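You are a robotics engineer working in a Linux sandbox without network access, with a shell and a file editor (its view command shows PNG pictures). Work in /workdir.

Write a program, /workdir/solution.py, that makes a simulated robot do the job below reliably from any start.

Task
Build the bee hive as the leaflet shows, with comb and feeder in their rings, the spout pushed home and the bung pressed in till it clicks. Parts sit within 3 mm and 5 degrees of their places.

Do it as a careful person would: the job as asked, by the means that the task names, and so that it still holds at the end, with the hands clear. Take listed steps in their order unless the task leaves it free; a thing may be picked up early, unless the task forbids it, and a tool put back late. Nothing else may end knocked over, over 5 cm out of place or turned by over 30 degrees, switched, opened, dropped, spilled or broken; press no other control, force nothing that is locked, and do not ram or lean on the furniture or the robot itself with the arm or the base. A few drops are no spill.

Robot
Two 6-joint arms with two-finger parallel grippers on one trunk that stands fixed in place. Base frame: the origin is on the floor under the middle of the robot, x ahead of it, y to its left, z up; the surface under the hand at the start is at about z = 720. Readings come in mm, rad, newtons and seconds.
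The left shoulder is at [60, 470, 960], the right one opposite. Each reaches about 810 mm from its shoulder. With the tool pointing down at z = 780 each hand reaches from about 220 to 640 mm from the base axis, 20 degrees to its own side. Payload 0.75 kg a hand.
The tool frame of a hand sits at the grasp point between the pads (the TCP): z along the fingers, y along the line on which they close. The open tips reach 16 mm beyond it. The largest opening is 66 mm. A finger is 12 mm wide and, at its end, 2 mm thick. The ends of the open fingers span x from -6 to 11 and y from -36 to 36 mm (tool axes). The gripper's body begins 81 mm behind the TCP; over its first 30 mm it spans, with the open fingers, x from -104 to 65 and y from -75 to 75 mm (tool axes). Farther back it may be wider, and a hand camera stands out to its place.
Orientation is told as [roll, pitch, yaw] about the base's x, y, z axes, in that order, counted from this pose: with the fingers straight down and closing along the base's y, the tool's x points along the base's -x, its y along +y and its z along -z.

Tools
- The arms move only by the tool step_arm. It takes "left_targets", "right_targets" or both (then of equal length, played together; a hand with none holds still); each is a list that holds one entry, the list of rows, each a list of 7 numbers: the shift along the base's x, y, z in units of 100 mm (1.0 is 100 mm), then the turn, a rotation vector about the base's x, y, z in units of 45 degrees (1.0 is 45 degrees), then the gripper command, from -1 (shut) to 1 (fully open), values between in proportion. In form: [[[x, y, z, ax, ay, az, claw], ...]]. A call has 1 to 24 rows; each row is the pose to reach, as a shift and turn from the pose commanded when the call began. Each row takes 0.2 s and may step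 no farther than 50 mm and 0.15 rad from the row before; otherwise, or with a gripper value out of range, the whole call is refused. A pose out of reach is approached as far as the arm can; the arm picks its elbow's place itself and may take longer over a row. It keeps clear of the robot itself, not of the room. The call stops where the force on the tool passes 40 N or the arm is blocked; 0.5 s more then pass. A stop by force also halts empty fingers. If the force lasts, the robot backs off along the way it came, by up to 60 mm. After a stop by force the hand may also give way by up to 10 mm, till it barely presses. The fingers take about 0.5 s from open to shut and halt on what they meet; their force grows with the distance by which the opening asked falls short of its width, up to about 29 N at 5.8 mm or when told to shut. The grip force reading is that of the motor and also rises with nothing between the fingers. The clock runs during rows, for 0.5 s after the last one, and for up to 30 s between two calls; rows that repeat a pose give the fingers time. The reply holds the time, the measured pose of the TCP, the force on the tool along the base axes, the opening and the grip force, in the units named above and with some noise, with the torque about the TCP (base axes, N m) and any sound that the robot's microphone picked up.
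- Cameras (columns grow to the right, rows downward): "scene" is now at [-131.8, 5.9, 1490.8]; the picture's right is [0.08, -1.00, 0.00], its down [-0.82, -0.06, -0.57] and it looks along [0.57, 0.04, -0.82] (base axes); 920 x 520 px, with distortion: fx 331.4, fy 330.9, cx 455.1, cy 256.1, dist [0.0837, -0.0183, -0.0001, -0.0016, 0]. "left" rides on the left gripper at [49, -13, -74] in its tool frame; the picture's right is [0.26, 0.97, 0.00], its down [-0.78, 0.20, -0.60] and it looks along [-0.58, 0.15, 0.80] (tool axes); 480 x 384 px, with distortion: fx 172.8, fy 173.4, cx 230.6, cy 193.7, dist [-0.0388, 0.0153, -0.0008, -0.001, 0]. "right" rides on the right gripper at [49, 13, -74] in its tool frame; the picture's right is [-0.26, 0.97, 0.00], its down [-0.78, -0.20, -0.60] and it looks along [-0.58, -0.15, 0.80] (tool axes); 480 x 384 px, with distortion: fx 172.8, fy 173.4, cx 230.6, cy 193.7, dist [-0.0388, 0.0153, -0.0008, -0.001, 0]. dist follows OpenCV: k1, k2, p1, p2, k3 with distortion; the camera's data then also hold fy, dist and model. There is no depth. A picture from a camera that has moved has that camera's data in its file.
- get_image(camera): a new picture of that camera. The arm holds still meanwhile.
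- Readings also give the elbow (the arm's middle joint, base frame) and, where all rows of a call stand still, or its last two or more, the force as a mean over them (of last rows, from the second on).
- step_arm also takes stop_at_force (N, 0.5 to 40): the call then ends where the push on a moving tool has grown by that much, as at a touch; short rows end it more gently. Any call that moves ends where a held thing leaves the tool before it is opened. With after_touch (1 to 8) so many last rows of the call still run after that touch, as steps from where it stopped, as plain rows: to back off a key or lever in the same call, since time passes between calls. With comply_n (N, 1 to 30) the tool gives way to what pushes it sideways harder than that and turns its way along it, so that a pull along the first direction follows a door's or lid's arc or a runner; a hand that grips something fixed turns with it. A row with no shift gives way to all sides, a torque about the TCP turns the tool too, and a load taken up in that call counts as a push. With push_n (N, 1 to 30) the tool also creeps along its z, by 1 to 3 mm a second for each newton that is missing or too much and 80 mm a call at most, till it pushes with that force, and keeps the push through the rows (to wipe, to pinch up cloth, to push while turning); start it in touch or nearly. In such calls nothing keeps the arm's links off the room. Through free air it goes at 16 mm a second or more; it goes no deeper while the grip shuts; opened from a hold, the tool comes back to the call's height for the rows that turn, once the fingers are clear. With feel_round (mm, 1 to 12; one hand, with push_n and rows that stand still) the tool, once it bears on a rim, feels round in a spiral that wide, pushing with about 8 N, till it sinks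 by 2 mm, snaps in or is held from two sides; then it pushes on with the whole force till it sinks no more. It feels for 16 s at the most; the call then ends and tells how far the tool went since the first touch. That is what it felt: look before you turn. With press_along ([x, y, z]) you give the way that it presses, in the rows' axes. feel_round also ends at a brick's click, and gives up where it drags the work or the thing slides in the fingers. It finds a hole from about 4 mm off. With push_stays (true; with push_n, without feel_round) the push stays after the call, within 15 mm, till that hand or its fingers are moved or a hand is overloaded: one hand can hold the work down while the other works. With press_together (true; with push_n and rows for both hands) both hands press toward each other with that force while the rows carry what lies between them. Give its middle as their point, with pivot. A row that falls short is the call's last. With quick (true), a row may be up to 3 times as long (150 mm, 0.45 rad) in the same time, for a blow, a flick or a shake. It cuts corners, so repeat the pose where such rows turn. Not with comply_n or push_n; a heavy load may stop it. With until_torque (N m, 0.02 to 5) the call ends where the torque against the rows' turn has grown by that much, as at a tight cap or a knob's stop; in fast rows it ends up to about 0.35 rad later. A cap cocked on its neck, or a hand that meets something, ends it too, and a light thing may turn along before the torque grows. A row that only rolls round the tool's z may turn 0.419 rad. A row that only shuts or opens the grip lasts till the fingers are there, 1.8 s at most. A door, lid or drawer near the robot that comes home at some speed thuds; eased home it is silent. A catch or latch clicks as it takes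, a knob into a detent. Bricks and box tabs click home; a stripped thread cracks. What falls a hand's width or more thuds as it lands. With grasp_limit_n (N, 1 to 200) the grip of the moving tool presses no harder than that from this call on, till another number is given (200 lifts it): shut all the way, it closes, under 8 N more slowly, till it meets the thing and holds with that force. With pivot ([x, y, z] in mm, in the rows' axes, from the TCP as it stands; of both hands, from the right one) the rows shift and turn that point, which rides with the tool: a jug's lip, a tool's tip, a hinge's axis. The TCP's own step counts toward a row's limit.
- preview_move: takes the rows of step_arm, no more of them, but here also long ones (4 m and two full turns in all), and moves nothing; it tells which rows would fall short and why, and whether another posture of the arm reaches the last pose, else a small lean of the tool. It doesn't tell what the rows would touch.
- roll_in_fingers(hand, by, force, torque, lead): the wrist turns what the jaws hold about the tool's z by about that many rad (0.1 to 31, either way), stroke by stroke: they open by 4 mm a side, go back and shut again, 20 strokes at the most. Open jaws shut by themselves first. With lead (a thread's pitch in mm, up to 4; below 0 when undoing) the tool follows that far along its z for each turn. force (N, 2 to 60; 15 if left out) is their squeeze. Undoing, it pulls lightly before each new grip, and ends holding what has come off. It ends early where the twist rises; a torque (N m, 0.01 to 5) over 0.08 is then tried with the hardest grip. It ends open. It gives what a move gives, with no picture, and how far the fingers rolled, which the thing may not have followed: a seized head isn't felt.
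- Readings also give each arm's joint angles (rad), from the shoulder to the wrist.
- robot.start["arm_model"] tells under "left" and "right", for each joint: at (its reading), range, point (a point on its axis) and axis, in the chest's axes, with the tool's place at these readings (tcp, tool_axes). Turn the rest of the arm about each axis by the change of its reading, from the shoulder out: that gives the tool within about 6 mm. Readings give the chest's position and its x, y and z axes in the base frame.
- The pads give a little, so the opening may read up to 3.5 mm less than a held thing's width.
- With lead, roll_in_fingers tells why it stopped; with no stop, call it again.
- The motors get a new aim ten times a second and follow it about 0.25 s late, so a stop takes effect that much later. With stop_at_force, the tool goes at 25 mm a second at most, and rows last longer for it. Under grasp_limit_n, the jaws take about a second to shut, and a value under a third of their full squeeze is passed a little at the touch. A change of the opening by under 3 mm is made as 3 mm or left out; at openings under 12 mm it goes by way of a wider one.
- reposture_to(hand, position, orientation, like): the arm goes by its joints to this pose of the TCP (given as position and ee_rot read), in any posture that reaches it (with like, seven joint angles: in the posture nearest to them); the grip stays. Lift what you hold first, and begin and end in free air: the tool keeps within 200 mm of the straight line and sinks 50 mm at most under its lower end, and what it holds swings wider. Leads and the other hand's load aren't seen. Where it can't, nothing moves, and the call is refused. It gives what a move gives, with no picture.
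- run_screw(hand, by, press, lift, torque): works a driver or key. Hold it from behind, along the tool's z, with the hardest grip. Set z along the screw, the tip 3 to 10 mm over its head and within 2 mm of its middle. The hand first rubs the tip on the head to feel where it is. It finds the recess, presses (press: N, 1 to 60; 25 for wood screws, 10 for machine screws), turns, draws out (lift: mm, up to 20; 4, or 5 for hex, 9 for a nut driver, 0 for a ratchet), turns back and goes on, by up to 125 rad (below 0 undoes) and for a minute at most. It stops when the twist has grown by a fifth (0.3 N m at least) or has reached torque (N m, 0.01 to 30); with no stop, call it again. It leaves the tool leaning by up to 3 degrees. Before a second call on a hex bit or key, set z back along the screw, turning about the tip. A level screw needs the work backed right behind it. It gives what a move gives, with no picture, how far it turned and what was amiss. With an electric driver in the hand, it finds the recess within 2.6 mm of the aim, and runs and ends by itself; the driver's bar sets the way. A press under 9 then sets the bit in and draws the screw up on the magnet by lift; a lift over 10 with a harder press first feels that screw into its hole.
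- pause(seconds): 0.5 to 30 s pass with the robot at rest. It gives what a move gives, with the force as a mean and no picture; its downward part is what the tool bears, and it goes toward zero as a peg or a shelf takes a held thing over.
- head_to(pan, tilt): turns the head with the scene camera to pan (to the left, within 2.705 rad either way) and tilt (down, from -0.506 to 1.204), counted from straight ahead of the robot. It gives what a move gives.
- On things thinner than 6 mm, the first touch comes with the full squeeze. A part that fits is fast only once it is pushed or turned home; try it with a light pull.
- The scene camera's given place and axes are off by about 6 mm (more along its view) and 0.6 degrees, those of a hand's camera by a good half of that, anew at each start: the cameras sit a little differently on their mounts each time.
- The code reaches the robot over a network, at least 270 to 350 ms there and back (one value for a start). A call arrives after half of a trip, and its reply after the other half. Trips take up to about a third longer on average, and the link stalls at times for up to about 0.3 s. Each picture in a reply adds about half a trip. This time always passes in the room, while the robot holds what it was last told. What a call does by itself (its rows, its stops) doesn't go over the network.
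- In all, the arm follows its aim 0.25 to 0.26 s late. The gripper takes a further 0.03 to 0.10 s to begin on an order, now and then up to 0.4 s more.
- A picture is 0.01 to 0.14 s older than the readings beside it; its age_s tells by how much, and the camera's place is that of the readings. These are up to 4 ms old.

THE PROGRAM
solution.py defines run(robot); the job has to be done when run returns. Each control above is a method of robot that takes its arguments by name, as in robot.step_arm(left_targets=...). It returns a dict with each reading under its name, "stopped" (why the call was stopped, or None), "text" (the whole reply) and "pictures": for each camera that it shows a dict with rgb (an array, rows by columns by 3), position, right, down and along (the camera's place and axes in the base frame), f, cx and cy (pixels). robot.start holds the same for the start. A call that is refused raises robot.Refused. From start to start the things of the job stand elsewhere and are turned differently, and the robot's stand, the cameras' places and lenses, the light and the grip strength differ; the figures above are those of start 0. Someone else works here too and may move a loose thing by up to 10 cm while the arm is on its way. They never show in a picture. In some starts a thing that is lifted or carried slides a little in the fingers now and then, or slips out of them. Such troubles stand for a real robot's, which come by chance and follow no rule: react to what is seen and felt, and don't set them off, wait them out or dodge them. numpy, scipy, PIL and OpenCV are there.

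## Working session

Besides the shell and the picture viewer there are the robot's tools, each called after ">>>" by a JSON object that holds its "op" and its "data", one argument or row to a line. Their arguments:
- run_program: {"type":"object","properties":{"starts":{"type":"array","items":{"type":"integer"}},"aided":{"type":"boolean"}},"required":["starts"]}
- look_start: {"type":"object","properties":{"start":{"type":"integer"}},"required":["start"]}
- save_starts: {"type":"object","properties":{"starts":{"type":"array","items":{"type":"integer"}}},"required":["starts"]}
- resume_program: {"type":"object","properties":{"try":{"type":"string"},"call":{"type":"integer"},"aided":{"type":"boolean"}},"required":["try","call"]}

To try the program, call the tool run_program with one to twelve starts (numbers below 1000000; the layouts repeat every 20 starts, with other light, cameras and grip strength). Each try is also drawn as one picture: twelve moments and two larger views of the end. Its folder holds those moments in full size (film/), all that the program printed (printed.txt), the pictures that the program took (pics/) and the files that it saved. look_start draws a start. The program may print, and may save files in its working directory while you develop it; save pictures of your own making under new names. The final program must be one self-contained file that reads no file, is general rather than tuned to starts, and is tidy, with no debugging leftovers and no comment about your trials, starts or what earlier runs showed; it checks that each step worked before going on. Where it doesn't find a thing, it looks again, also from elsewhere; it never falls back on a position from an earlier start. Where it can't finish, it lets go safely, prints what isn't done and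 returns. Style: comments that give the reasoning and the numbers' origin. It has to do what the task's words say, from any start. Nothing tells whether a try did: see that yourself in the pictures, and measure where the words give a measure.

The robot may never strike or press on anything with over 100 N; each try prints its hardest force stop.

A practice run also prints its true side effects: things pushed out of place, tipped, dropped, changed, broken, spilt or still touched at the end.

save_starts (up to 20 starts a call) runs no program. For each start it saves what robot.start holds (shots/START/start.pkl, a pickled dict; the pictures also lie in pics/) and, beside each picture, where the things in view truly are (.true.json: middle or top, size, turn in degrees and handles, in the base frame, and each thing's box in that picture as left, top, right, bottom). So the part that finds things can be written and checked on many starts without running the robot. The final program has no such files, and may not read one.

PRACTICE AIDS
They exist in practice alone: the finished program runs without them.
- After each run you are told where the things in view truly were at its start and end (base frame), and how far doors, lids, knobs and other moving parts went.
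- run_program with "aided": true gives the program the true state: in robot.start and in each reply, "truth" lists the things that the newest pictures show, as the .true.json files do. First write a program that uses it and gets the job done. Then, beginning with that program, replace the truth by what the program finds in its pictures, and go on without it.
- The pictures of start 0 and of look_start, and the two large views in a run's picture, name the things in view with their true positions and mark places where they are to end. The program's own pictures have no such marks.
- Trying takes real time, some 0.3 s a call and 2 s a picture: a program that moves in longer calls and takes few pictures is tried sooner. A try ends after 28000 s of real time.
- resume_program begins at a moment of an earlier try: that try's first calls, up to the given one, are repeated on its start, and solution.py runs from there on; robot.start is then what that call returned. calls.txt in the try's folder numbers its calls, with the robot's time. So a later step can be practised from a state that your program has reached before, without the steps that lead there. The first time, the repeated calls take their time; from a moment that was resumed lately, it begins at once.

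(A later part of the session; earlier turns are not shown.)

```bash
cd /workdir; wc -l src/*.py; sed -n 1,420p src/g_job.py
```

```text
   171 src/a_geom.py
   254 src/b_shapes.py
   196 src/c_vision.py
    91 src/d_arm.py
   349 src/e_world.py
   353 src/f_rig.py
   978 src/g_job.py
  2392 total
# ---------------------------------------------------------------- the job

# On what and where each part belongs, in the leaflet's order. The frames are 60,
# 45, 40 and 40 high, and a honey frame's bottom is 5 thick. Every part goes in
# along its own -z.
SEATS = {
    'comb': ('floor', shift(0, 0, FLOOR_H)),
    'blue frame': ('floor', shift(0, 0, FLOOR_H)),
    'spout': ('blue frame', shift(0, SPOUT_SHANK - HALF, HOLE_Z) @ turn(X, 90) @ turn(Z, 90)),
    'green frame': ('blue frame', shift(0, 0, 60)),
    'first yellow frame': ('green frame', shift(0, 0, 45)),
    'second yellow frame': ('first yellow frame', shift(0, 0, 40)),
    'feeder': ('second yellow frame', shift(0, 0, 5)),
    'lid': ('second yellow frame', shift(0, 0, 40)),
    'bung': ('lid', shift(0, 0, LID_H - BUNG_SHANK)),
}
# How far before its seat a part first meets the ring, the pegs or the hole.
GUIDE = dict.fromkeys(SEATS, PEG_H) | {'comb': 5, 'feeder': 4, 'spout': SPOUT_SHANK, 'bung': BUNG_SHANK}
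# From how far before its seat it is brought straight in, clear of the comb and the walls.
BEFORE = {name: GUIDE[name] + 19 for name in SEATS} | {'blue frame': 45, 'feeder': 55}
LEANS = range(-50, 51, 10)
AROUND = range(0, 360, 20)
ATTEMPTS = 6
Plan = collections.namedtuple('Plan', 'cost side grasp goal')
FOUND = 0.2     # the least search score that is worth a closer look


def grasp(point, azimuth, lean):
    """The tool's pose with its pads at this point.

    It leans about the line on which the fingers close, so the pads stay upright.
    """
    return shift(*point) @ turn(Z, azimuth) @ turn(Y, lean) @ DOWN @ inv(PAD)


def tiptoe(point, azimuth, lean):
    """Like grasp(), with the fingertips' lowest spot at the point."""
    corner = FINGER[-1, 1] * np.clip(lean / 20, -1, 1)
    return shift(0, 0, FINGER[-1, 1] * abs(np.sin(lean * DEG)) - corner * np.sin(lean * DEG)) @ \
        grasp(point, azimuth, lean) @ shift(corner, 0, -8)


def grasps(name):
    """The ways to hold a part, in its own frame."""
    if name == 'lid':       # by a batten, the tips 2.5 mm over the plate
        return [grasp((0, y, LID_H + 10.5), azimuth, lean)
                for y in (-49.3, 49.3) for azimuth in (0, 180) for lean in LEANS]
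    if name == 'floor':     # across its ring, only to drag it
        return [tiptoe((0, 0, FLOOR_H), azimuth, lean) for azimuth in AROUND for lean in LEANS[1:-1]]
    if not SHAPES[name].round:
        # By a wall; a peg fits between the pads. Leaning far, the hand moves off the next wall.
        z = SHAPES[name].edges[:, 2].max() - PEG_H - 17
        return [turn(Z, wall) @ shift(0, -PEG_X, z) @ turn(Z, azimuth)
                @ grasp((-0.5 * (lean - np.clip(lean, -30, 30)), 0, 0), 0, lean)
                for wall in (0, 90, 180, 270) for azimuth in (0, 180) for lean in LEANS]
    # The pads' heights keep the tips off the rings and the lid, and leave the spout's shank free.
    z, upturned = {'comb': (17.5, 12), 'feeder': (19, 12), 'bung': (21.5, 15), 'spout': (37, 27)}[name]
    ways = [grasp((0, 0, z), azimuth, lean) for azimuth in AROUND for lean in LEANS]
    ways += [grasp((0, 0, upturned), azimuth, lean) @ shift(0, 0, -2.5) for azimuth in AROUND for lean in (-135, 135)]
    # Lying, it has its x up. Then it can also be held end to end, where room is short.
    return ways + [shift(1, 0, SHAPES[name].centre[2] if azimuth % 180 else z) @ turn(Y, 90)
                   @ grasp(0 * Z, azimuth, lean) for azimuth in (0, 90, 180, 270) for lean in range(-50, 51, 5)]


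def width_of(name, G):
    """What the pads span in a grasp."""
    if abs(G[2, 1]) > 0.7:
        return 2 * SHAPES[name].centre[2]
    return {'lid': 18, 'floor': 62, 'comb': 48, 'feeder': 33, 'bung': 27.6, 'spout': 22}.get(name, HALF - INNER)


def from_above(T):
    """Whether the tool leans by 65 degrees at most, with its pads side by side."""
    return T[2, 2] < -0.42 and abs(T[2, 1]) < 0.5


def alike(name, T):
    """The poses in which a part is as well placed as in T."""
    if name in ('blue frame', 'floor'):
        return [T]
    return [T @ turn(Z, angle) for angle in (AROUND if SHAPES[name].round else (0, 180))]


def nearest(name, T, goal):
    """The goal turned about its axis as near to the pose T as serves equally well."""
    if SHAPES[name].round:
        return goal @ turn(Z, heading((inv(goal) @ T)[:3, 0]))
    return max(alike(name, goal), key=lambda G: G[:3, 0] @ T[:3, 0])


def miss(name, T, goal):
    """The offset along the goal's axes and the degrees by which a part misses it."""
    D = inv(nearest(name, T, goal)) @ T
    return (inv(goal) @ T)[:3, 3], norm(rotvec(D[:3, :3])) / DEG


class Job(Rig):

    def __init__(self, robot):
        super().__init__(robot)
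        self.built = []
        self.inspected = set()      # loose parts seen from near by since they last moved
        self.source = {}            # where each part was last picked up
        self.fallen = set()         # round parts that may have toppled, and were not made sure of since
        self.chocks = None          # the spout's pose in its chocks
        self.views = 0

    # -- finding the parts

    def loose(self):
        return [name for name in self.world.parts() if name not in BOARDS and not self.world.parent[name]]

    def lay_out(self, name, T, camera=None):
        """Starts a loose part anew at T. If a camera showed it there, it shares that camera's error."""
        world = self.world
        world.put(name, camera, inv(world.pose(camera)) @ T, spread(5, 4))
        ray = np.r_[unit(inv(world.local[name])[:3, 3]), 0 * Z]
        world.attach(name, None, np.outer(ray, ray) * 50 ** 2 * bool(camera and not world.aloft(name)))
        world.slip(name, 6)
        world.stand(name)
        self.inspected.discard(name)

    def mistrust(self, name):
        """Allows that a part has been knocked about. If it is round, it may have toppled."""
        self.world.loosen(name, spread(5, 3))
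        if SHAPES[name].round:
            self.fallen.add(name)

    def overview(self):
        """Parks the arms and brings the layout up to date from the scene camera."""
        world = self.world
        for side in SIDES:
            self.park(side)
        picture = self.picture('scene')
        if 'scene camera' not in world.local:
            world.put('scene camera', None, picture.told, spread(6, 0.6))
        new = []
        for name in SHAPES:
            if world.parent.get(name) or (name == 'floor' and self.built) or name in self.fallen:
                continue
            score = 0
            if name in world.local:
                sight, T = world.sight(picture, name), world.relative('scene camera', name)[0]
                score = sight.match(T, 2)[0]
                if score > 2 * FOUND or sight.edges(T)[1] < 0.6 or name in BOARDS or world.aloft(name):
                    continue
            found = world.search(picture, name)
            if found and found[0][0] > max(FOUND, 1.5 * score):
                self.lay_out(name, found[0][1], 'scene camera')
                new.append(name)
        for name in sorted(new, key=lambda name: name not in BOARDS):
            world.stand(name)       # only now is it known on what
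            world.track(picture, name)

    def look_for(self, picture, name, circles=()):
        """Searches a picture for a loose part and keeps the find that fits best; tells whether one did.

        A round part may have toppled, and one that was dropped may lean on something.
        Such a pose has to fit a little better than the usual one.
        """
        world, shape, before, handled = self.world, SHAPES[name], self.world.__dict__, name in self.source
        poses = [T for score, T in world.search(picture, name, circles, handled or shape.round)[:4] if score > FOUND]
        if handled and name in ('spout', 'bung') and SEATS[name][0] in self.built:
            seat = world.pose(SEATS[name][0]) @ SEATS[name][1]
            poses.append(seat @ shift(0, 0, GUIDE[name] / 2))
            if name == 'bung':      # it may also lean in its hole, with its head on the lid
                poses += [seat @ shift(0, 0, 22) @ turn(Z, angle) @ turn(X, 30) @ shift(0, 0, -14)
                          for angle in AROUND[::2]]
        finds = [(0.75 * FOUND, before, False)]
        for T, lean in itertools.product(poses, [0, 10] if handled and not shape.round else [0]):
            world.__dict__ = copy.deepcopy(before)
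            self.lay_out(name, T, f'{picture.camera} camera')
            world.loosen(name, spread((0, 0, lean), (lean, lean, 0)))
            if world.track(picture, name, True):
                toppled = world.rest(name) is not shape.rests[0]
                finds.append((world.score(picture, name) - 0.05 * (toppled or lean > 0), world.__dict__, toppled))
        _, world.__dict__, toppled = max(finds, key=first)
        if toppled:
            self.fallen.add(name)
        return world.__dict__ is not before

    def spot(self, picture, name, untwin=False):
        """Finds a loose part in a hand's picture, also if it has been moved."""
        world = self.world
        if name != 'floor' and world.aloft(name):
            self.see_hive(picture, (1, 5))
        return ((name not in self.fallen and world.track(picture, name, untwin))
                or self.look_for(picture, name, [(world.pose(name)[:3, 3], 130)]))

    def inspect(self, name, side):
        """Looks at a part from near by; tells whether it is there.

        The blue frame is seen from its front or back. A fallen part may rest in any
        way, which a chance pattern can mimic, so two views have to agree on it.
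        """
        world, shape, best = self.world, SHAPES[name], 0
        for count in range(4):
            T = world.pose(name)
            centre, azimuths, elevations = apply(T, shape.centre), range(0, 360, 30), (60, 75, 45)
            if name == 'blue frame':
                azimuths = [heading(T[:3, 0]) + a + b for a in (-90, 90) for b in (-35, 0, 35)]
                elevations = (50, 40)
            # Rolling the wrist from view to view sets its errors apart from the camera's.
            self.views += 1
            roll, twirl = (0, 1.3, -1.3)[self.views % 3], (0.5, -0.5)[self.views % 2]
            last = heading(world.pose(f'{side} camera')[:3, 3] - centre)

            def cost(q, azimuth):
                return (0.4 * abs(q[5] - roll) + 0.5 * abs(q[3] - twirl)
                        + 2 * (name in self.fallen and abs(wrap(azimuth - last)) < 50))

            q = self.viewpoint(side, centre, np.array([130, 165, 210]) + shape.radius, azimuths, elevations,
                               cost, room=25 + 3 * np.sqrt(world.doubt(None, side)[:3, :3].trace() / 3))
            if q is None:
                return False
            self.travel(side, q, FULL_OPENING)
            picture = self.picture(side)
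            if not self.spot(picture, name, untwin=True):
                return False
            D = inv(T) @ world.pose(name)
            change = norm(apply(D, shape.centre) - shape.centre)
            agreed, best = change < 40, max(best, world.score(picture, name))
            if name in self.fallen:
                agreed = count and change < 8 and D[2, 2] > 0.94 and best > 1.25 * FOUND
            if agreed and (name != 'blue frame' or abs(D[0, 0]) > 0.8):
                self.inspected.add(name)
                self.fallen.discard(name)
                return True
        return False

    def nearer_side(self, name):
        middle = np.mean(self.world.area(), 0)[1]
        return 'left' if self.world.pose(name)[1, 3] > middle else 'right'

    def inspect_anyhow(self, name):
        side = self.nearer_side(name)
        for side in (side, other_side(side)):
            self.park(other_side(side))
            if self.inspect(name, side):
                return True
        return False

    def wide_views(self):
        """Pictures of the whole table: from the head, then from each hand at two places."""
        for side in SIDES:
            self.park(side)
        yield self.picture('scene')
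        low, high = self.world.area()
        for side, share in zip(np.repeat(SIDES, 2), (0.85, 0.6, 0.15, 0.4)):
            self.park(other_side(side))
            target = np.r_[low + (0.5, share) * (high - low), TABLE_Z]
            q = self.viewpoint(side, target, (330, 400), AROUND, (75, 60), lambda *_: 0)
            if q is not None:
                self.travel(side, q, FULL_OPENING)
                yield self.picture(side)

    def make_sure_of(self, name):
        """Sees a part from near by. If it isn't where it seemed, searches the table for it."""
        world = self.world
        if name in self.inspected or (name in world.local and self.inspect_anyhow(name)):
            return
        world.forget(name)
        self.mistrust(name)
        for picture in self.wide_views():
            if self.look_for(picture, name) and self.inspect_anyhow(name):
                return
            world.forget(name)
        raise Setback(f'the {name} is nowhere to be seen')

    def survey(self):
        """Finds all parts. Seeing each from near by also calibrates the arms."""
        if not all(board in self.world.local for board in BOARDS):
            raise Setback('the two boards are not to be seen')
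        for side in SIDES:
            for name in self.loose():
                if name == 'floor' or (self.nearer_side(name) == side and name not in self.inspected):
                    self.inspect(name, side)
            self.park(side)
        for name in ('floor', *SEATS):
            self.make_sure_of(name)
        self.chocks = self.world.pose('spout')

    def see_hive(self, picture, slides=(0,)):
        """Fits the hive's top parts that show well; tells whether any did."""
        world = self.world
        names = [name for name in ['floor'] + self.built if not SHAPES[name].round][::-1][:3]
        shown = [name for name in names if len(world.sight(picture, name).edges(
            world.relative(f'{picture.camera} camera', name)[0])[0]) > 20]
        return world.follow(picture, shown, 'floor', slides)

    def find_hive(self, side):
        """Measures the hive anew with a hand that has a clear view. A touch may have shoved it."""
        if not self.see_hive(self.picture(side), (1, 5, 15, 30)):
            raise Setback('the hive is not where it was')

    def see(self, side, name):
        """Fits the hive and a part on it or on its way there; tells whether the part showed."""
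        picture = self.picture(side)
        self.see_hive(picture)
        return self.world.follow(picture, [name], name, (0, 4, 8))

    # -- taking hold

    def plan(self, name, ways, goals=(), before=0 * Z, ignore=(), here=None, sides=SIDES, width=None):
        """The hand and grasp that serve best where the part is, at one of the goals and before it, or None.

        The fingers need room to open 20 mm beyond the width, or 12 at the goal. A width of 0 keeps them shut.
        """
        here, options = self.world.pose(name) if here is None else here, []
        for side, (index, G) in itertools.product(sides, enumerate(ways)):
            if not from_above(here @ G):
                continue
            take = [inverse(side, here @ G @ shift(0, 0, -back)) for back in (0, 25, 55)]
            # Best is a steep hand that comes from behind the part and holds it by its sides.
            cost = max(map(strain, take)) + 1.5 * (1 + (here @ G)[2, 2]) + (G[2, 2] > -0.1) + abs(G[2, 1])
            for goal in goals or [here]:
                if cost < np.inf and from_above(goal @ G):
                    give = [inverse(side, T @ G) for T in (goal, shift(*before) @ goal)]
                    total = cost + max(map(strain, give)) + self.distaste(side, [take[0], give[0]])
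                    options.append((total, side, index, take, give, goal))
        obstacles = {side: self.obstacles(side, [name, *ignore, *sides]) for side in sides}
        itself, good, room_here = Solids([(here, SHAPES[name].solids)]), [], {}
        for cost, side, index, take, give, goal in sorted(options, key=first):
            if cost == np.inf or (good and cost > min(good, key=first).cost):
                break
            span = width_of(name, ways[index]) if width is None else width
            opening = min(span + 20, FULL_OPENING) if span else 0
            if (side, index) not in room_here:
                room_here[side, index] = min(self.clearance(side, take, obstacles[side], opening),
                                             self.clearance(side, take[:1], itself, opening) + 4)
            room = room_here[side, index]
            if room > 2.5:
                room = min(room, self.clearance(side, give, obstacles[side], min(span + 12, opening)))
            if room > 2.5:
                good.append(Plan(cost + 0.1 * max(0, 9 - room), side, ways[index], goal))
        return min(good, key=first, default=None)

    def access(self, name, ways, **options):
        """The hand and grasp for working on a part where it is."""
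        plan = self.plan(name, ways, **options)
        if not plan:
            raise Setback(f'no way to get at the {name}')
        return plan.side, plan.grasp

    def reach(self, side, name, G, opening, near=24, tolerance=1.5):
        """Brings the hand to so near before the grasp G, looking at the part last thing."""
        world = self.world
        self.park(other_side(side))
        self.travel(side, inverse(side, world.pose(name) @ G @ shift(0, 0, -55)), opening)
        planned, seen = world.pose(name) @ G, True
        if world.parent[name]:
            self.find_hive(side)
        else:
            world.slip(name, 1)
            seen = self.spot(self.picture(side), name)
        T = world.pose(name) @ G
        if not seen or distance_apart(T, planned) > 25:
            raise Setback(f'the {name} is not where it was')
        self.slide(side, T @ shift(0, 0, -near))
        self.settle(side, T @ shift(0, 0, -near), world.pose(side)[:3, 3], (tolerance, tolerance, 2.5))
        return T

    def shut(self, side, name, width, force=200):
        self.source[name] = self.world.pose(name)
        self.grip(side, 0, force)
        if not width - 5 < self.world.opening[side] < width + 3:
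            self.mistrust(name)
            raise Setback(f'the fingers missed the {name}')

    def pick(self, side, name, G):
        world, width = self.world, width_of(name, G)
        T = self.reach(side, name, G, min(width + 20, FULL_OPENING))
        self.slide(side, T, 8)
        self.settle(side, T, world.pose(side)[:3, 3], (1.2, 1.2, 1.5))
        self.shut(side, name, width)
        world.pinch(name, side, G)
        self.lift(side, 25)

    def let_go(self, side, name, parent, rise=35):
        self.grip(side, min(self.world.opening[side] + 13.5, FULL_OPENING))
        self.world.attach(name, parent, spread(2, 2))
        self.lift(side, rise)

    def tool_for(self, name, goal):
        """The tool's pose that puts the held part at the goal."""
        T = self.world.pose(name)
        if T[:3, 0] @ goal[:3, 0] > 0.97:       # a round part needn't be turned the last bit
            goal = nearest(name, T, goal)
        return goal @ inv(self.world.local[name])

    def set_down(self, side, name, goal):
        world = self.world
        self.travel(side, inverse(side, shift(0, 0, 25) @ self.tool_for(name, goal)))
        world.follow(self.picture(side), [name], name, (2, 4, 8))
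        T = self.tool_for(name, goal)
        self.slide(side, shift(0, 0, 8) @ T)
        self.slide(side, shift(0, 0, -1.5) @ T, 4, free=False)
        self.let_go(side, name, None)
        world.loosen(name, spread(2, 2))
        world.stand(name)
        self.inspected.discard(name)

    def free_places(self, name, keep_off=(), rest=0):
        """Places on level ground away from the other parts and these points, first those near the site.

        Each is a list of the poses in which the part can rest there.
        """
        world, shape, site = self.world, SHAPES[name], self.site()[:3, 3]
        rest, groups = shape.rests[rest], world.groups((name, *BOARDS, *SIDES))
        keep_off = [*keep_off, world.pose('floor')[:3, 3]]
        groups += [(world.pose(board), SHAPES[board].solids[1:]) for board in BOARDS]
        groups += [(shift(*point), [post(0, 0, 115, 0, 40)]) for point in keep_off]
        groups.append((self.chocks, [post(0, 0, 35, 0, 110)]))      # room to grasp the spout from behind
        others, size = Solids(groups), norm(apply(rest, shape.skin)[:, :2]).max()
        low, high = world.area()
        spots = []
        for point in grid(*map(np.arange, low + (45 + size, 130), high - (110, 130), (15, 15)), [0]):
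            room = others.distance(point[None] + (TABLE_Z + 24) * Z, 200)[0] - size
            heights = {world.ground(name, shift(*point + 12 * np.array([x, y, 0])) @ rest)
                       for x in (-1, 1) for y in (-1, 1) if room > 8}
```

```bash
cd /workdir; sed -n 420,980p src/g_job.py
```

```text
                       for x in (-1, 1) for y in (-1, 1) if room > 8}
            if len(heights) == 1 and None not in heights:
                point[2] = heights.pop()
                spots.append((norm(point - site) - 4 * min(room, 55), shift(*point)))
        chosen = []
        for _, F in sorted(spots, key=first):
            if len(chosen) < 14 and all(norm(F[:3, 3] - other[:3, 3]) > 60 for other in chosen):
                chosen.append(F)
                yield [F @ turn(Z, angle) @ rest for angle in (AROUND[::2] if lying(rest) or not shape.round else [0])]

    def relocate(self, name, places, suits=lambda T: True):
        """Moves a part to the handiest of the first few places in reach; tells whether there was one."""
        ways = grasps(name)
        places = ([goal for T in poses if suits(T) for goal in alike(name, T)] for poses in places)
        plans = filter(None, (self.plan(name, ways, goals, 25 * Z) for goals in places if goals))
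        plan = self.plan(name, ways) and min(itertools.islice(plans, 5), key=first, default=None)
        if plan:
            self.pick(plan.side, name, plan.grasp)
            self.set_down(plan.side, name, plan.goal)
        return bool(plan)

    def make_room(self, name, ways, width=None):
        """Sets a part's nearest neighbours aside while they leave no way to grasp it."""
        world, here = self.world, self.world.pose(name)[:3, 3]
        others = set(self.loose()) - {name, 'floor', 'spout'}
        for other in sorted(others, key=lambda other: norm(world.pose(other)[:3, 3] - here))[:2]:
            if not self.plan(name, ways, width=width) and self.plan(name, ways, ignore=others, width=width):
                self.make_sure_of(other)
                self.relocate(other, self.free_places(other, [here]))

    def make_handy(self, name, goals, before):
        """Plans a part's way to one of the goals.

        While no grasp serves both ends, the part is turned where it stands, or set
        down where one does. Failing that it is laid where it can be stood up.
        """
        world, shape, ways = self.world, SHAPES[name], grasps(name)

        def handy(T):
            return self.plan(name, ways, goals, before, here=T)

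        def can_stand_up(T):
            return self.plan(name, ways, alike(name, T @ inv(shape.rests[1]) @ shape.rests[0]), 25 * Z, here=T)

        for _ in range(4):
            self.make_room(name, ways)
            plan = self.plan(name, ways, goals, before)
            if plan:
                return plan
            stopovers = [(self.free_places(name), handy)]
            if shape.round:
                stopovers.append((self.free_places(name, rest=1), can_stand_up))
            elif not world.aloft(name):
                stopovers.insert(0, ([[world.pose(name) @ turn(Z, angle) for angle in (90, 180, 270)]], handy))
            if not any(self.relocate(name, *stopover) for stopover in stopovers):
                break
            self.make_sure_of(name)
        raise Setback(f'no way to bring the {name} to its place')

    # -- the floor

    def site(self):
        """Where the floor is to lie: between the boards, near the table's front edge.

        There both arms reach the top of the hive. The entrance faces the left
        shoulder, so that this arm pushes the spout straight away from itself.
        """
        centre = np.mean([self.world.pose(board)[:3, 3] for board in BOARDS], 0) - 80 * X
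        return shift(*centre[:2], TABLE_Z) @ turn(Z, heading(SHOULDER['left'] - centre) + 90)

    def clear_site(self):
        """Sets the small parts aside that lie in the floor's way or next to the site."""
        site = self.site()
        way = np.linspace(apply(self.world.pose('floor'), SHAPES['floor'].centre), site[:3, 3], 8)
        keep_off = np.vstack([way, apply(site, -45 * Y)])
        for name in ('feeder', 'bung', 'comb'):
            if norm(keep_off - self.world.pose(name)[:3, 3]).min() < 112 + SHAPES[name].radius:
                self.make_sure_of(name)
                if not self.relocate(name, self.free_places(name, keep_off)):
                    raise Setback(f'no better place for the {name}')

    def plan_drag(self, goal):
        """The hand, grasp and course that bring the floor nearest to the goal."""
        world, shape = self.world, SHAPES['floor']
        here, middle = world.pose('floor'), shift(*shape.centre)
        A, B = here @ middle, goal @ middle
        way, angle = B[:3, 3] - A[:3, 3], wrap(heading(B[:3, 0]) - heading(A[:3, 0]))
        solids = Solids(world.groups(('floor', *SIDES)))
        skin = np.vstack([box_edges(solid, 12)[:, :3] for solid in shape.solids[-2:]])
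        turns = [angle * share for share in (1, 0.75, 0.5, 0.3, 0.15, 0)]
        turns += [-np.sign(angle) * step for step in (90, 60, 30)] if abs(angle) > 120 else []
        courses = []
        for share, degrees in itertools.product((1, 0.5, 0), turns):
            left = (1 - share) * norm(way) + min(abs(wrap(angle - degrees)), 170) * 0.9
            course = [shift(*share * way * min(1, 1.5 * s)) @ A @ turn(Z, degrees * s) @ inv(middle)
                      for s in np.linspace(0, 1, 13)]
            rooms = [solids.distance(apply(T, skin)).min() for T in course]
            if (share or degrees) and min(rooms) > min(5, rooms[0] - 0.5):
                courses.append((left, course))
        starts = [(side, G) for side, G in itertools.product(SIDES, grasps('floor'))
                  if strain(inverse(side, here @ G @ shift(0, 0, -55))) < np.inf]
        for _, course in sorted(courses, key=first):
            options = []
            for side, G in starts:
                path = [inverse(side, T @ G) for T in course[::2]]
                cost = max(map(strain, path))
                if cost < 2 and np.abs(np.diff(path, axis=0)).max() < 0.9:
                    options.append((cost + 4 * (1 + G[2, 2]), side, G, path))
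            for _, side, G, path in sorted(options, key=first)[:40]:
                if self.clearance(side, path, self.obstacles(side, ['floor', *SIDES]), FULL_OPENING) > 10:
                    return side, G, course
        raise Setback('no way to move the floor')

    def lay_floor(self):
        """Drags the floor to the site by its ring, in as many grasps as the turn takes."""
        world, goal = self.world, self.site()
        for _ in range(6):
            self.make_sure_of('floor')
            offset, degrees = miss('floor', world.pose('floor'), goal)
            if norm(offset) < 15 and degrees < 8:
                return
            side, G, course = self.plan_drag(goal)
            # The ring is only 4 mm narrower than the open fingers, and 5 mm high.
            T = self.reach(side, 'floor', G, FULL_OPENING, near=10, tolerance=0.8)
            self.slide(side, shift(0, 0, -1.5) @ T, 4, free=False)
            self.shut(side, 'floor', width_of('floor', G))
            world.attach('floor', side, spread(1, 1))
            poses = [T @ G for T in course]
            self.drive(side, [q for A, B in zip(poses, poses[1:]) for q in straight(side, A, B, 25)], False, 1)
            self.grip(side, FULL_OPENING)
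            world.attach('floor', None, spread(3, (2, 2, 8)))
            world.stand('floor')
            self.inspected.discard('floor')
            self.lift(side, 40)
            self.inspect('floor', side)
        raise Setback('the floor does not get to its place')

    # -- building

    def watch(self, side, name, goal, tools):
        """Puts this hand's camera where it sees the part go in, clear of the other's poses."""
        world, worker = self.world, other_side(side)
        more = [group for T in tools for group in arm_solids(worker, inverse(worker, T), world.opening[worker] + 13.5)]
        more += [(goal @ shift(0, 0, z), SHAPES[name].solids) for z in (0, 45)]
        screen = Solids(more[:3] + world.groups((name, *SIDES)))
        skin, mount = apply(goal @ shift(0, 0, 5), SHAPES[name].skin[::3]), world.local[f'{side} camera']

        def cost(q, _):
            return 6 * screen.hide(skin, (forward(side, q) @ mount)[:3, 3]).mean() ** 2

        q = self.viewpoint(side, apply(goal, SHAPES[name].centre),
                           np.array([130, 160, 200, 240]) + SHAPES[name].radius, AROUND,
                           (50, 60, 40) if name == 'feeder' else (30, 40, 20), cost, more)
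        if q is None:
            raise NoWay(f'no view of the place for the {name}')
        self.travel(side, q, FULL_OPENING)
        self.find_hive(side)

    def seat(self, name):
        """Where the part belongs, turned as near to how it is as serves equally well."""
        base, T = SEATS[name]
        return nearest(name, self.world.pose(name), self.world.pose(base) @ T)

    def to_go(self, name):
        return (inv(self.seat(name)) @ self.world.pose(name))[:3, 3]

    def sticks(self, name):
        """Whether a push fit is in its hole, so that a pull would take the hive along."""
        if name not in ('spout', 'bung') or SEATS[name][0] not in self.built:
            return False
        offset, degrees = miss(name, self.world.pose(name), self.seat(name))
        return -4 < offset[2] < {'spout': SPOUT_SHANK + 0.5, 'bung': BUNG_SHANK - 3}[name] \
            and norm(offset[:2]) < 6 and degrees < 15

    def seated(self, name):
        """Whether the estimate has a part in its seat.

        Pegs and rings allow no in-between: a part that is down is in its place, and one
        that misses stands some 5 mm too high. So the limits across can be generous.
        """
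        offset, degrees = miss(name, self.world.pose(name), self.seat(name))
        across, angle = (4.5, 7) if SHAPES[name].round else (7, 4.5)
        return abs(offset[2]) < 2.7 and norm(offset[:2]) < across and degrees < angle

    def tool_at(self, name, depth, rise=0):
        """The tool's pose that holds the part so far before its seat."""
        return shift(0, 0, rise) @ self.seat(name) @ shift(0, 0, depth) @ inv(self.world.local[name])

    def fetch(self, name):
        """Brings a part before its seat, with the other hand watching. Gives the carrying hand."""
        world, base, before = self.world, SEATS[name][0], BEFORE[name]
        goal = self.seat(name) @ shift(0, 0, 4 * (name == 'bung'))      # the fingers don't follow it home
        _, side, G, goal = self.make_handy(name, alike(name, goal), before * goal[:3, 2])
        seat, watcher = inv(world.pose(base)) @ goal, other_side(side)
        self.pick(side, name, G)
        tools = [goal @ shift(0, 0, z) @ G for z in (0, GUIDE[name], before)]

        def carry():
            self.travel(side, inverse(side, world.pose(base) @ seat @ shift(0, 0, before) @ G))

        try:    # the hive is best seen before the part hides it
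            self.watch(watcher, name, goal, tools)
            carry()
        except NoWay:
            self.park(watcher)
            carry()
            self.watch(watcher, name, goal, tools)
        world.slip(name, 1.5)
        if not self.see(side, name) | self.see(watcher, name):
            raise Setback(f'the {name} is not to be seen in the hand')
        return side

    def touch(self, side, name, lead):
        """Lowers a part 4 mm into its guide. If it stands on top, that presses but lightly.

        Gives by how much it has landed aside. The arm errs alike each time, so
        the next try aims off by the lead.
        """
        self.slide(side, shift(*lead) @ self.tool_at(name, GUIDE[name] + 5), 4)
        self.see(other_side(side), name)
        self.slide(side, shift(*lead) @ self.tool_at(name, GUIDE[name] - 4), 2, free=False)
        return (self.world.pose(name) - self.seat(name))[:3, 3] * (1, 1, 0)

    def rub(self, side, name, reach):
        """Strokes a part round its seat while the arm's spring bears on it, so that it drops in."""
        T, seat = self.world.pose(name), self.seat(name)
        middle = np.r_[(seat - T)[:2, 3], 50 * rotvec(seat[:3, :3] @ T[:3, :3].T)[2]]
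        point = self.world.local[name][:3, 3]
        self.command(side, [stroked(side, self.aim[side], point, middle + stroke) for stroke in spiral(reach)])
        self.world.slip('floor', reach / 2)

    def look_again(self, side, name):
        """Measures a held part anew, as it may have slid; tells whether the watching hand saw it."""
        self.world.slip(name, 1.5)
        self.world.slip('floor', 1.5)
        return self.see(other_side(side), name)

    def draw_back(self, side, name):
        self.lift(side, GUIDE[name] + 15 - self.to_go(name)[2])
        self.see(side, name)
        self.see(other_side(side), name)

    def lower(self, side, name):
        """Puts a part that fits loosely into its ring or onto its pegs."""
        on_top, lead = GUIDE[name] - 2.3, 0 * Z
        for _ in range(5):
            lead = lead - 0.7 * self.touch(side, name, lead)
            for reach in (3.5, 6):
                if self.to_go(name)[2] > on_top:
                    self.rub(side, name, reach)
            if self.to_go(name)[2] < on_top:
                self.slide(side, self.tool_at(name, -1.5), 3, free=False)
                if self.to_go(name)[2] > 1.5:
                    self.slide(side, self.tool_at(name, -3), free=False)
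                    self.rub(side, name, 2.5)
            self.look_again(side, name)
            if self.seated(name):
                return
            self.draw_back(side, name)
        raise Setback(f'the {name} does not go into its place')

    def push_backed(self, side):
        """Pushes the held spout on while the other hand's shut fingertips back the hive from behind."""
        world, helper = self.world, other_side(side)
        view, inward = world.joints(helper), -self.seat('spout')[:3, 2]
        # At the spout's height, or the frame would tip. The fingers taper, so they have to lean well back.
        choices = [grasp((0, HALF + 4, HOLE_Z), azimuth, lean) @ shift(0, 0, -8)
                   for azimuth in range(0, 360, 15) for lean in LEANS if abs(lean) > 25]
        plan = self.plan('blue frame', choices, sides=[helper], width=0)
        if not plan:
            raise NoWay('no hand to back the hive with')
        T = world.pose('blue frame') @ plan.grasp
        self.travel(helper, inverse(helper, shift(*15 * inward) @ T @ shift(0, 0, -15)), 0)
        self.slide(helper, shift(*6 * inward) @ T, 8)
        self.slide(helper, T, 3, free=False)
        poses = {hand: world.pose(hand) for hand in SIDES}
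        # By turns, so that the two pushes never differ by more than friction takes up.
        for hand, force in ((side, 5), (helper, 8), (side, 13), (side, 5), (helper, 0), (side, 0)):
            self.press(hand, poses[hand], force, inward if hand == side else -inward)
        self.slide(helper, shift(*20 * inward) @ world.pose(helper) @ shift(0, 0, -40))
        self.travel(helper, view, FULL_OPENING)

    def start_spout(self, side):
        """Sets the spout's nose into the entrance, where it sticks.

        It has to come within 0.7 mm, finer than the arm can aim. So it is drawn
        down the wall in a zigzag of 0.6 mm pitch, while the arm's spring bears on it.
        The light hive gives way to a push, so a miss feels like a hit. But if the
        nose is in, the hive follows when the hand draws back.
        """
        world, watcher, heights = self.world, other_side(side), np.linspace(3.6, -1.8, 10).repeat(2)

        def move(way):
            self.slide(side, shift(*way * self.seat('spout')[:3, 2]) @ world.pose(side), 2, free=False)

        def measure():
            world.loosen('floor', spread((2, 6, 0), (0, 0, 2)))
            self.find_hive(watcher)

        for _ in range(5):
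            self.slide(side, self.tool_at('spout', SPOUT_SHANK + 4, heights[0]), 4)
            self.see(side, 'spout')
            self.slide(side, self.tool_at('spout', SPOUT_SHANK - 4, heights[0]), 2, free=False)
            across = 2.5 * self.seat('spout')[:3, 1] * (1, 1, 0)
            self.wiggle(side, [self.tool_at('spout', SPOUT_SHANK - 6.5 + 0.7 * height, height) for height in heights],
                        world.pose('spout')[:3, 3], itertools.cycle([across, across, -across, -across]))
            measure()
            with contextlib.suppress(NoWay):
                self.push_backed(side)
            move(7)
            measure()
            if self.sticks('spout'):
                move(-3)
                return measure()
        raise Setback('the spout does not find the entrance')

    def start_bung(self, side):
        """Sets the bung into its hole, with no more force than the pads are sure to pass on.

        Pressed or rubbed on the rim it would tip in the fingers, so a miss is lifted and aimed anew.
        """
        self.clicked, lead = False, 0 * Z
        for _ in range(8):
            aside = self.touch(side, 'bung', lead)
            T, lead = self.world.pose(side), lead - 0.7 * aside
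            for force in (5, 11, 0) if norm(aside) < 2.2 else ():
                if force < 10 or self.to_go('bung')[2] < BUNG_SHANK - 3:
                    self.press(side, T, force)
            self.look_again(side, 'bung')
            if self.clicked or self.sticks('bung'):
                return
            self.draw_back(side, 'bung')
            if miss('bung', self.world.pose('bung'), self.seat('bung'))[1] > 15:
                break
        raise Setback('the bung does not find its hole')

    def push_bung(self):
        """Presses on the bung's head with the shut fingertips, ever harder till it clicks."""
        world = self.world
        top = SEATS['bung'][1][2, 3] + BUNG_H + max(self.to_go('bung')[2], 0)
        choices = [tiptoe((0, 0, top), azimuth, lean) for azimuth in AROUND for lean in LEANS[1:-1]]
        side, G = self.access('lid', choices, ignore=['bung'], width=0)
        T = self.reach(side, 'lid', G, 0, near=8)
        self.slide(side, shift(0, 0, -2) @ T, 4, free=False)
        for force in range(12, 34, 3):
            # The click comes 2 mm before the end. At a reading of 40 N the robot would stop.
            clicked = self.clicked
            self.press(side, T, force, reach=2.5 * (force > 12))
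            if clicked or self.reply[f'{side}_wrist_force'][2] > 34:
                break
        self.press(side, T, 0)
        self.lift(side, 45)
        self.grip(side, FULL_OPENING)
        if not self.clicked:
            raise Setback('the bung has not clicked')
        world.put('bung', 'lid', SEATS['bung'][1], spread((0.5, 0.5, 1.5), 1))
        self.look_over('bung', [side])

    def look_over(self, name, sides):
        """Measures a part where it was let go. The first hand is right over it, and may shade it."""
        self.world.slip('floor', 1)
        if not any([self.see(side, name) for side in sides]):
            self.park(sides[0])
            self.watch(other_side(sides[0]), name, self.seat(name), [])
            if not self.see(other_side(sides[0]), name):
                raise Setback(f'the {name} is not to be seen in its place')

    def release(self, side, name):
        self.let_go(side, name, SEATS[name][0], BEFORE[name] + 5)
        self.look_over(name, (side, other_side(side)))

    def draw_spout(self):
        """Slides the spout back, since the chocks beside it leave no room for a deep grasp."""
        world = self.world
        if norm((world.pose('spout') - self.chocks)[:3, 3]) > 10:
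            return
        # The chocks reach up to its axis. The tips rest on them, and pinch lightly.
        ways = [inv(IN_CHOCKS) @ tiptoe((-8, 0, 12), azimuth, lean) for azimuth in (0, 180) for lean in LEANS]
        self.make_room('spout', ways, 10)
        side, G = self.access('spout', ways, width=10)
        T = self.reach(side, 'spout', G, 29, near=14, tolerance=0.9)
        self.slide(side, shift(0, 0, -2) @ T, 4, free=False)
        self.shut(side, 'spout', 22, force=10)
        world.attach('spout', side, spread(0.5, 1))
        axis = world.pose('spout')[:3, 2]
        aim = goal = shift(*17 * axis) @ T
        for _ in range(3):      # the tips' friction on the chocks holds the hand back
            self.slide(side, aim, 4, free=False)
            short = (goal - world.pose(side))[:3, 3] @ axis
            if short < 2.5:
                break
            aim = shift(*short * axis) @ aim
        self.let_go(side, 'spout', None)
        world.loosen('spout', spread(3, 2))
        world.stand('spout')

    def push_spout(self):
        """Pushes the spout home with one finger while the other backs the wall from inside.

        So the light hive bears no net force and stays where it is.
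        """
        world = self.world
        home = HALF - INNER + SPOUT_LENGTH - SPOUT_SHANK
        width = home + max(self.to_go('spout')[2], 0)
        choices = [grasp((0, 6 - INNER - FULL_OPENING / 2, HOLE_Z), azimuth, lean)
                   for azimuth in (0, 180) for lean in LEANS]
        side, G = self.access('blue frame', choices, ignore=['spout'], width=width)
        T = self.reach(side, 'blue frame', G, FULL_OPENING, near=28)
        # The inner finger goes down along the wall, for the outer one to clear the spout.
        inward = world.pose('floor')[:3, 1]
        self.slide(side, shift(*-7 * inward) @ T @ shift(0, 0, -28), 3, free=False)
        self.slide(side, shift(*-7 * inward) @ T, 6, free=False)
        for span in (width, home):      # the hand keeps midway between the wall and the spout's end
            self.slide(side, shift(*((FULL_OPENING - span) / 2 - 6) * inward) @ T, 2, free=False)
            self.grip(side, 0)
        left = world.opening[side] - home
        if left < -5:
            raise Setback('the spout is not in the entrance')
        world.put('spout', 'blue frame', SEATS['spout'][1] @ shift(0, 0, max(left, 0)), spread((0.5, 0.5, 1.5), 1))
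        self.grip(side, min(home + left + 12, FULL_OPENING))
        self.lift(side, 70)
        world.loosen('floor', spread((3, 3, 0), (0, 0, 2)))
        self.look_over('spout', [side])

    def confirm(self, name):
        """Takes in that a part sits in its seat, if what was seen allows it."""
        world, (base, seat) = self.world, SEATS[name]
        if not self.seated(name):
            raise Setback(f'the {name} is not seated')
        world.attach(name, base, spread(0, 0))
        seat = nearest(name, world.local[name], seat)

        def measure():
            T, J = world.relative(base, name)
            return twist(inv(T) @ seat), J

        play = 1.2 if name in ('comb', 'feeder') else 0.5
        world.update(measure, spread((play, play, 0.2), (0.2, 0.2, 90 if SHAPES[name].round else 0.5)))
        self.built.append(name)

    def place(self, name):
        self.make_sure_of(name)
        if name == 'spout':
            if not self.sticks(name):
                self.draw_spout()
                side = self.fetch(name)
                self.start_spout(side)
                self.release(side, name)
            self.push_spout()
        elif name == 'bung':
            if not self.sticks(name):
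                side = self.fetch(name)
                self.start_bung(side)
                self.release(side, name)
            self.push_bung()
        elif not self.seated(name):
            side = self.fetch(name)
            self.lower(side, name)
            self.release(side, name)
            if name == 'blue frame':    # only its entrance tells whether it faces the right way
                self.park(other_side(side))
                self.inspect(name, side)
        self.confirm(name)

    # -- the whole

    def drop(self, name):
        """Takes in that a part has left the fingers: it lies on the hive or on the table below."""
        world = self.world
        world.attach(name, None, spread(3, 3))
        self.mistrust(name)
        if SEATS[name][0] in ('floor', *self.built) and norm(self.to_go(name)[:2]) < 15:
            world.local[name] = self.seat(name) @ shift(0, 0, GUIDE[name] / 2)
        else:
            F = world.footprint(name)
            self.lay_out(name, shift(*F[:2, 3], TABLE_Z + BOARD_H / 2) @ turn(Z, heading(F[:3, 0])) @ world.rest(name))

    def put_back(self, side, name):
        """Sets a held part down where it came from, but rather on the table than on the hive."""
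        world, source = self.world, self.source[name]
        if 'frame' in name and 4 < world.opening[side] < 12:       # it hangs by a peg
            pad = apply(inv(world.local[name]), PAD[:3, 3])
            peg = np.sign(pad[0]) * PEG_X, 0, 2 * SHAPES[name].half[2] - PEG_H / 2
            world.put(name, side, world.local[name] @ shift(*pad - peg), spread(3, 8, shift(*peg)))
        self.lift(side, 40)
        with contextlib.suppress(NoWay):
            self.park(other_side(side))
        goals = [goal for poses in self.free_places(name) for T in poses for goal in alike(name, T)]
        for goal in [source] + goals if source[2, 3] < TABLE_Z + FLOOR_H else goals + [source]:
            with contextlib.suppress(NoWay):
                return self.set_down(side, name, goal)
        raise Setback(f'no place to set the {name} down')

    def free_hands(self):
        """After a setback: puts back what is still held, opens the fingers and draws off."""
        world = self.world
        for side in SIDES:
            name = self.held(side)
            if self.asked[side] > 0:
                continue
            self.take(self.robot.pause(seconds=0.5))
            if name in SEATS and world.opening[side] < 4:
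                self.drop(name)
            elif name in SEATS and not self.sticks(name):
                self.put_back(side, name)
                continue
            elif name:
                world.attach(name, None, spread(4, 4))
            self.grip(side, min(world.opening[side] + 14, FULL_OPENING))
            self.lift(side, 40)
        for name in set(world.parts()) - {*self.built, *BOARDS}:
            if world.parent[name]:
                world.attach(name, None, spread(4, 4))

    def steps(self):
        """The steps in their order, each with what it is to bring about."""
        return [('finding the parts', self.survey), ('making room', self.clear_site),
                ('the floor', self.lay_floor)] + [
            (f'the {name}', functools.partial(self.place, name)) for name in SEATS]

    def begin(self):
        self.take(self.robot.head_to(pan=0.0, tilt=0.8))
        for side in SIDES:
            self.world.track(self.picture(side), side)

    def attempt(self, step):
        """Does a step, after a setback from a fresh look; tells whether it got done."""
        self.shunned = []
        for _ in range(ATTEMPTS):
            try:
                self.free_hands()
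                self.overview()
                step()
                return True
            except Exception as setback:    # whatever it was, the hands have to be freed
                print(f'Setback: {setback}')
                self.inspected.clear()
                self.shunned.append({side: self.world.joints(side) for side in SIDES})
                for side in SIDES:      # a false fit may have misled the estimate
                    self.world.loosen(f'{side} offset', np.diag(0.1 * OFFSET) ** 2)
        return False

    def withdraw(self):
        """Leaves with empty hands, as far as the way is clear."""
        for action in [self.free_hands] * 2 + [functools.partial(self.park, side) for side in SIDES]:
            try:
                action()
            except Exception as setback:
                print(f'Setback: {setback}')


def run(robot):
    job = Job(robot)
    job.begin()
    steps = job.steps()
    while steps and job.attempt(steps[0][1]):
        steps.pop(0)
    job.withdraw()
    print('Not done: ' + ', '.join(map(first, steps)) if steps else 'The hive is built.')
```

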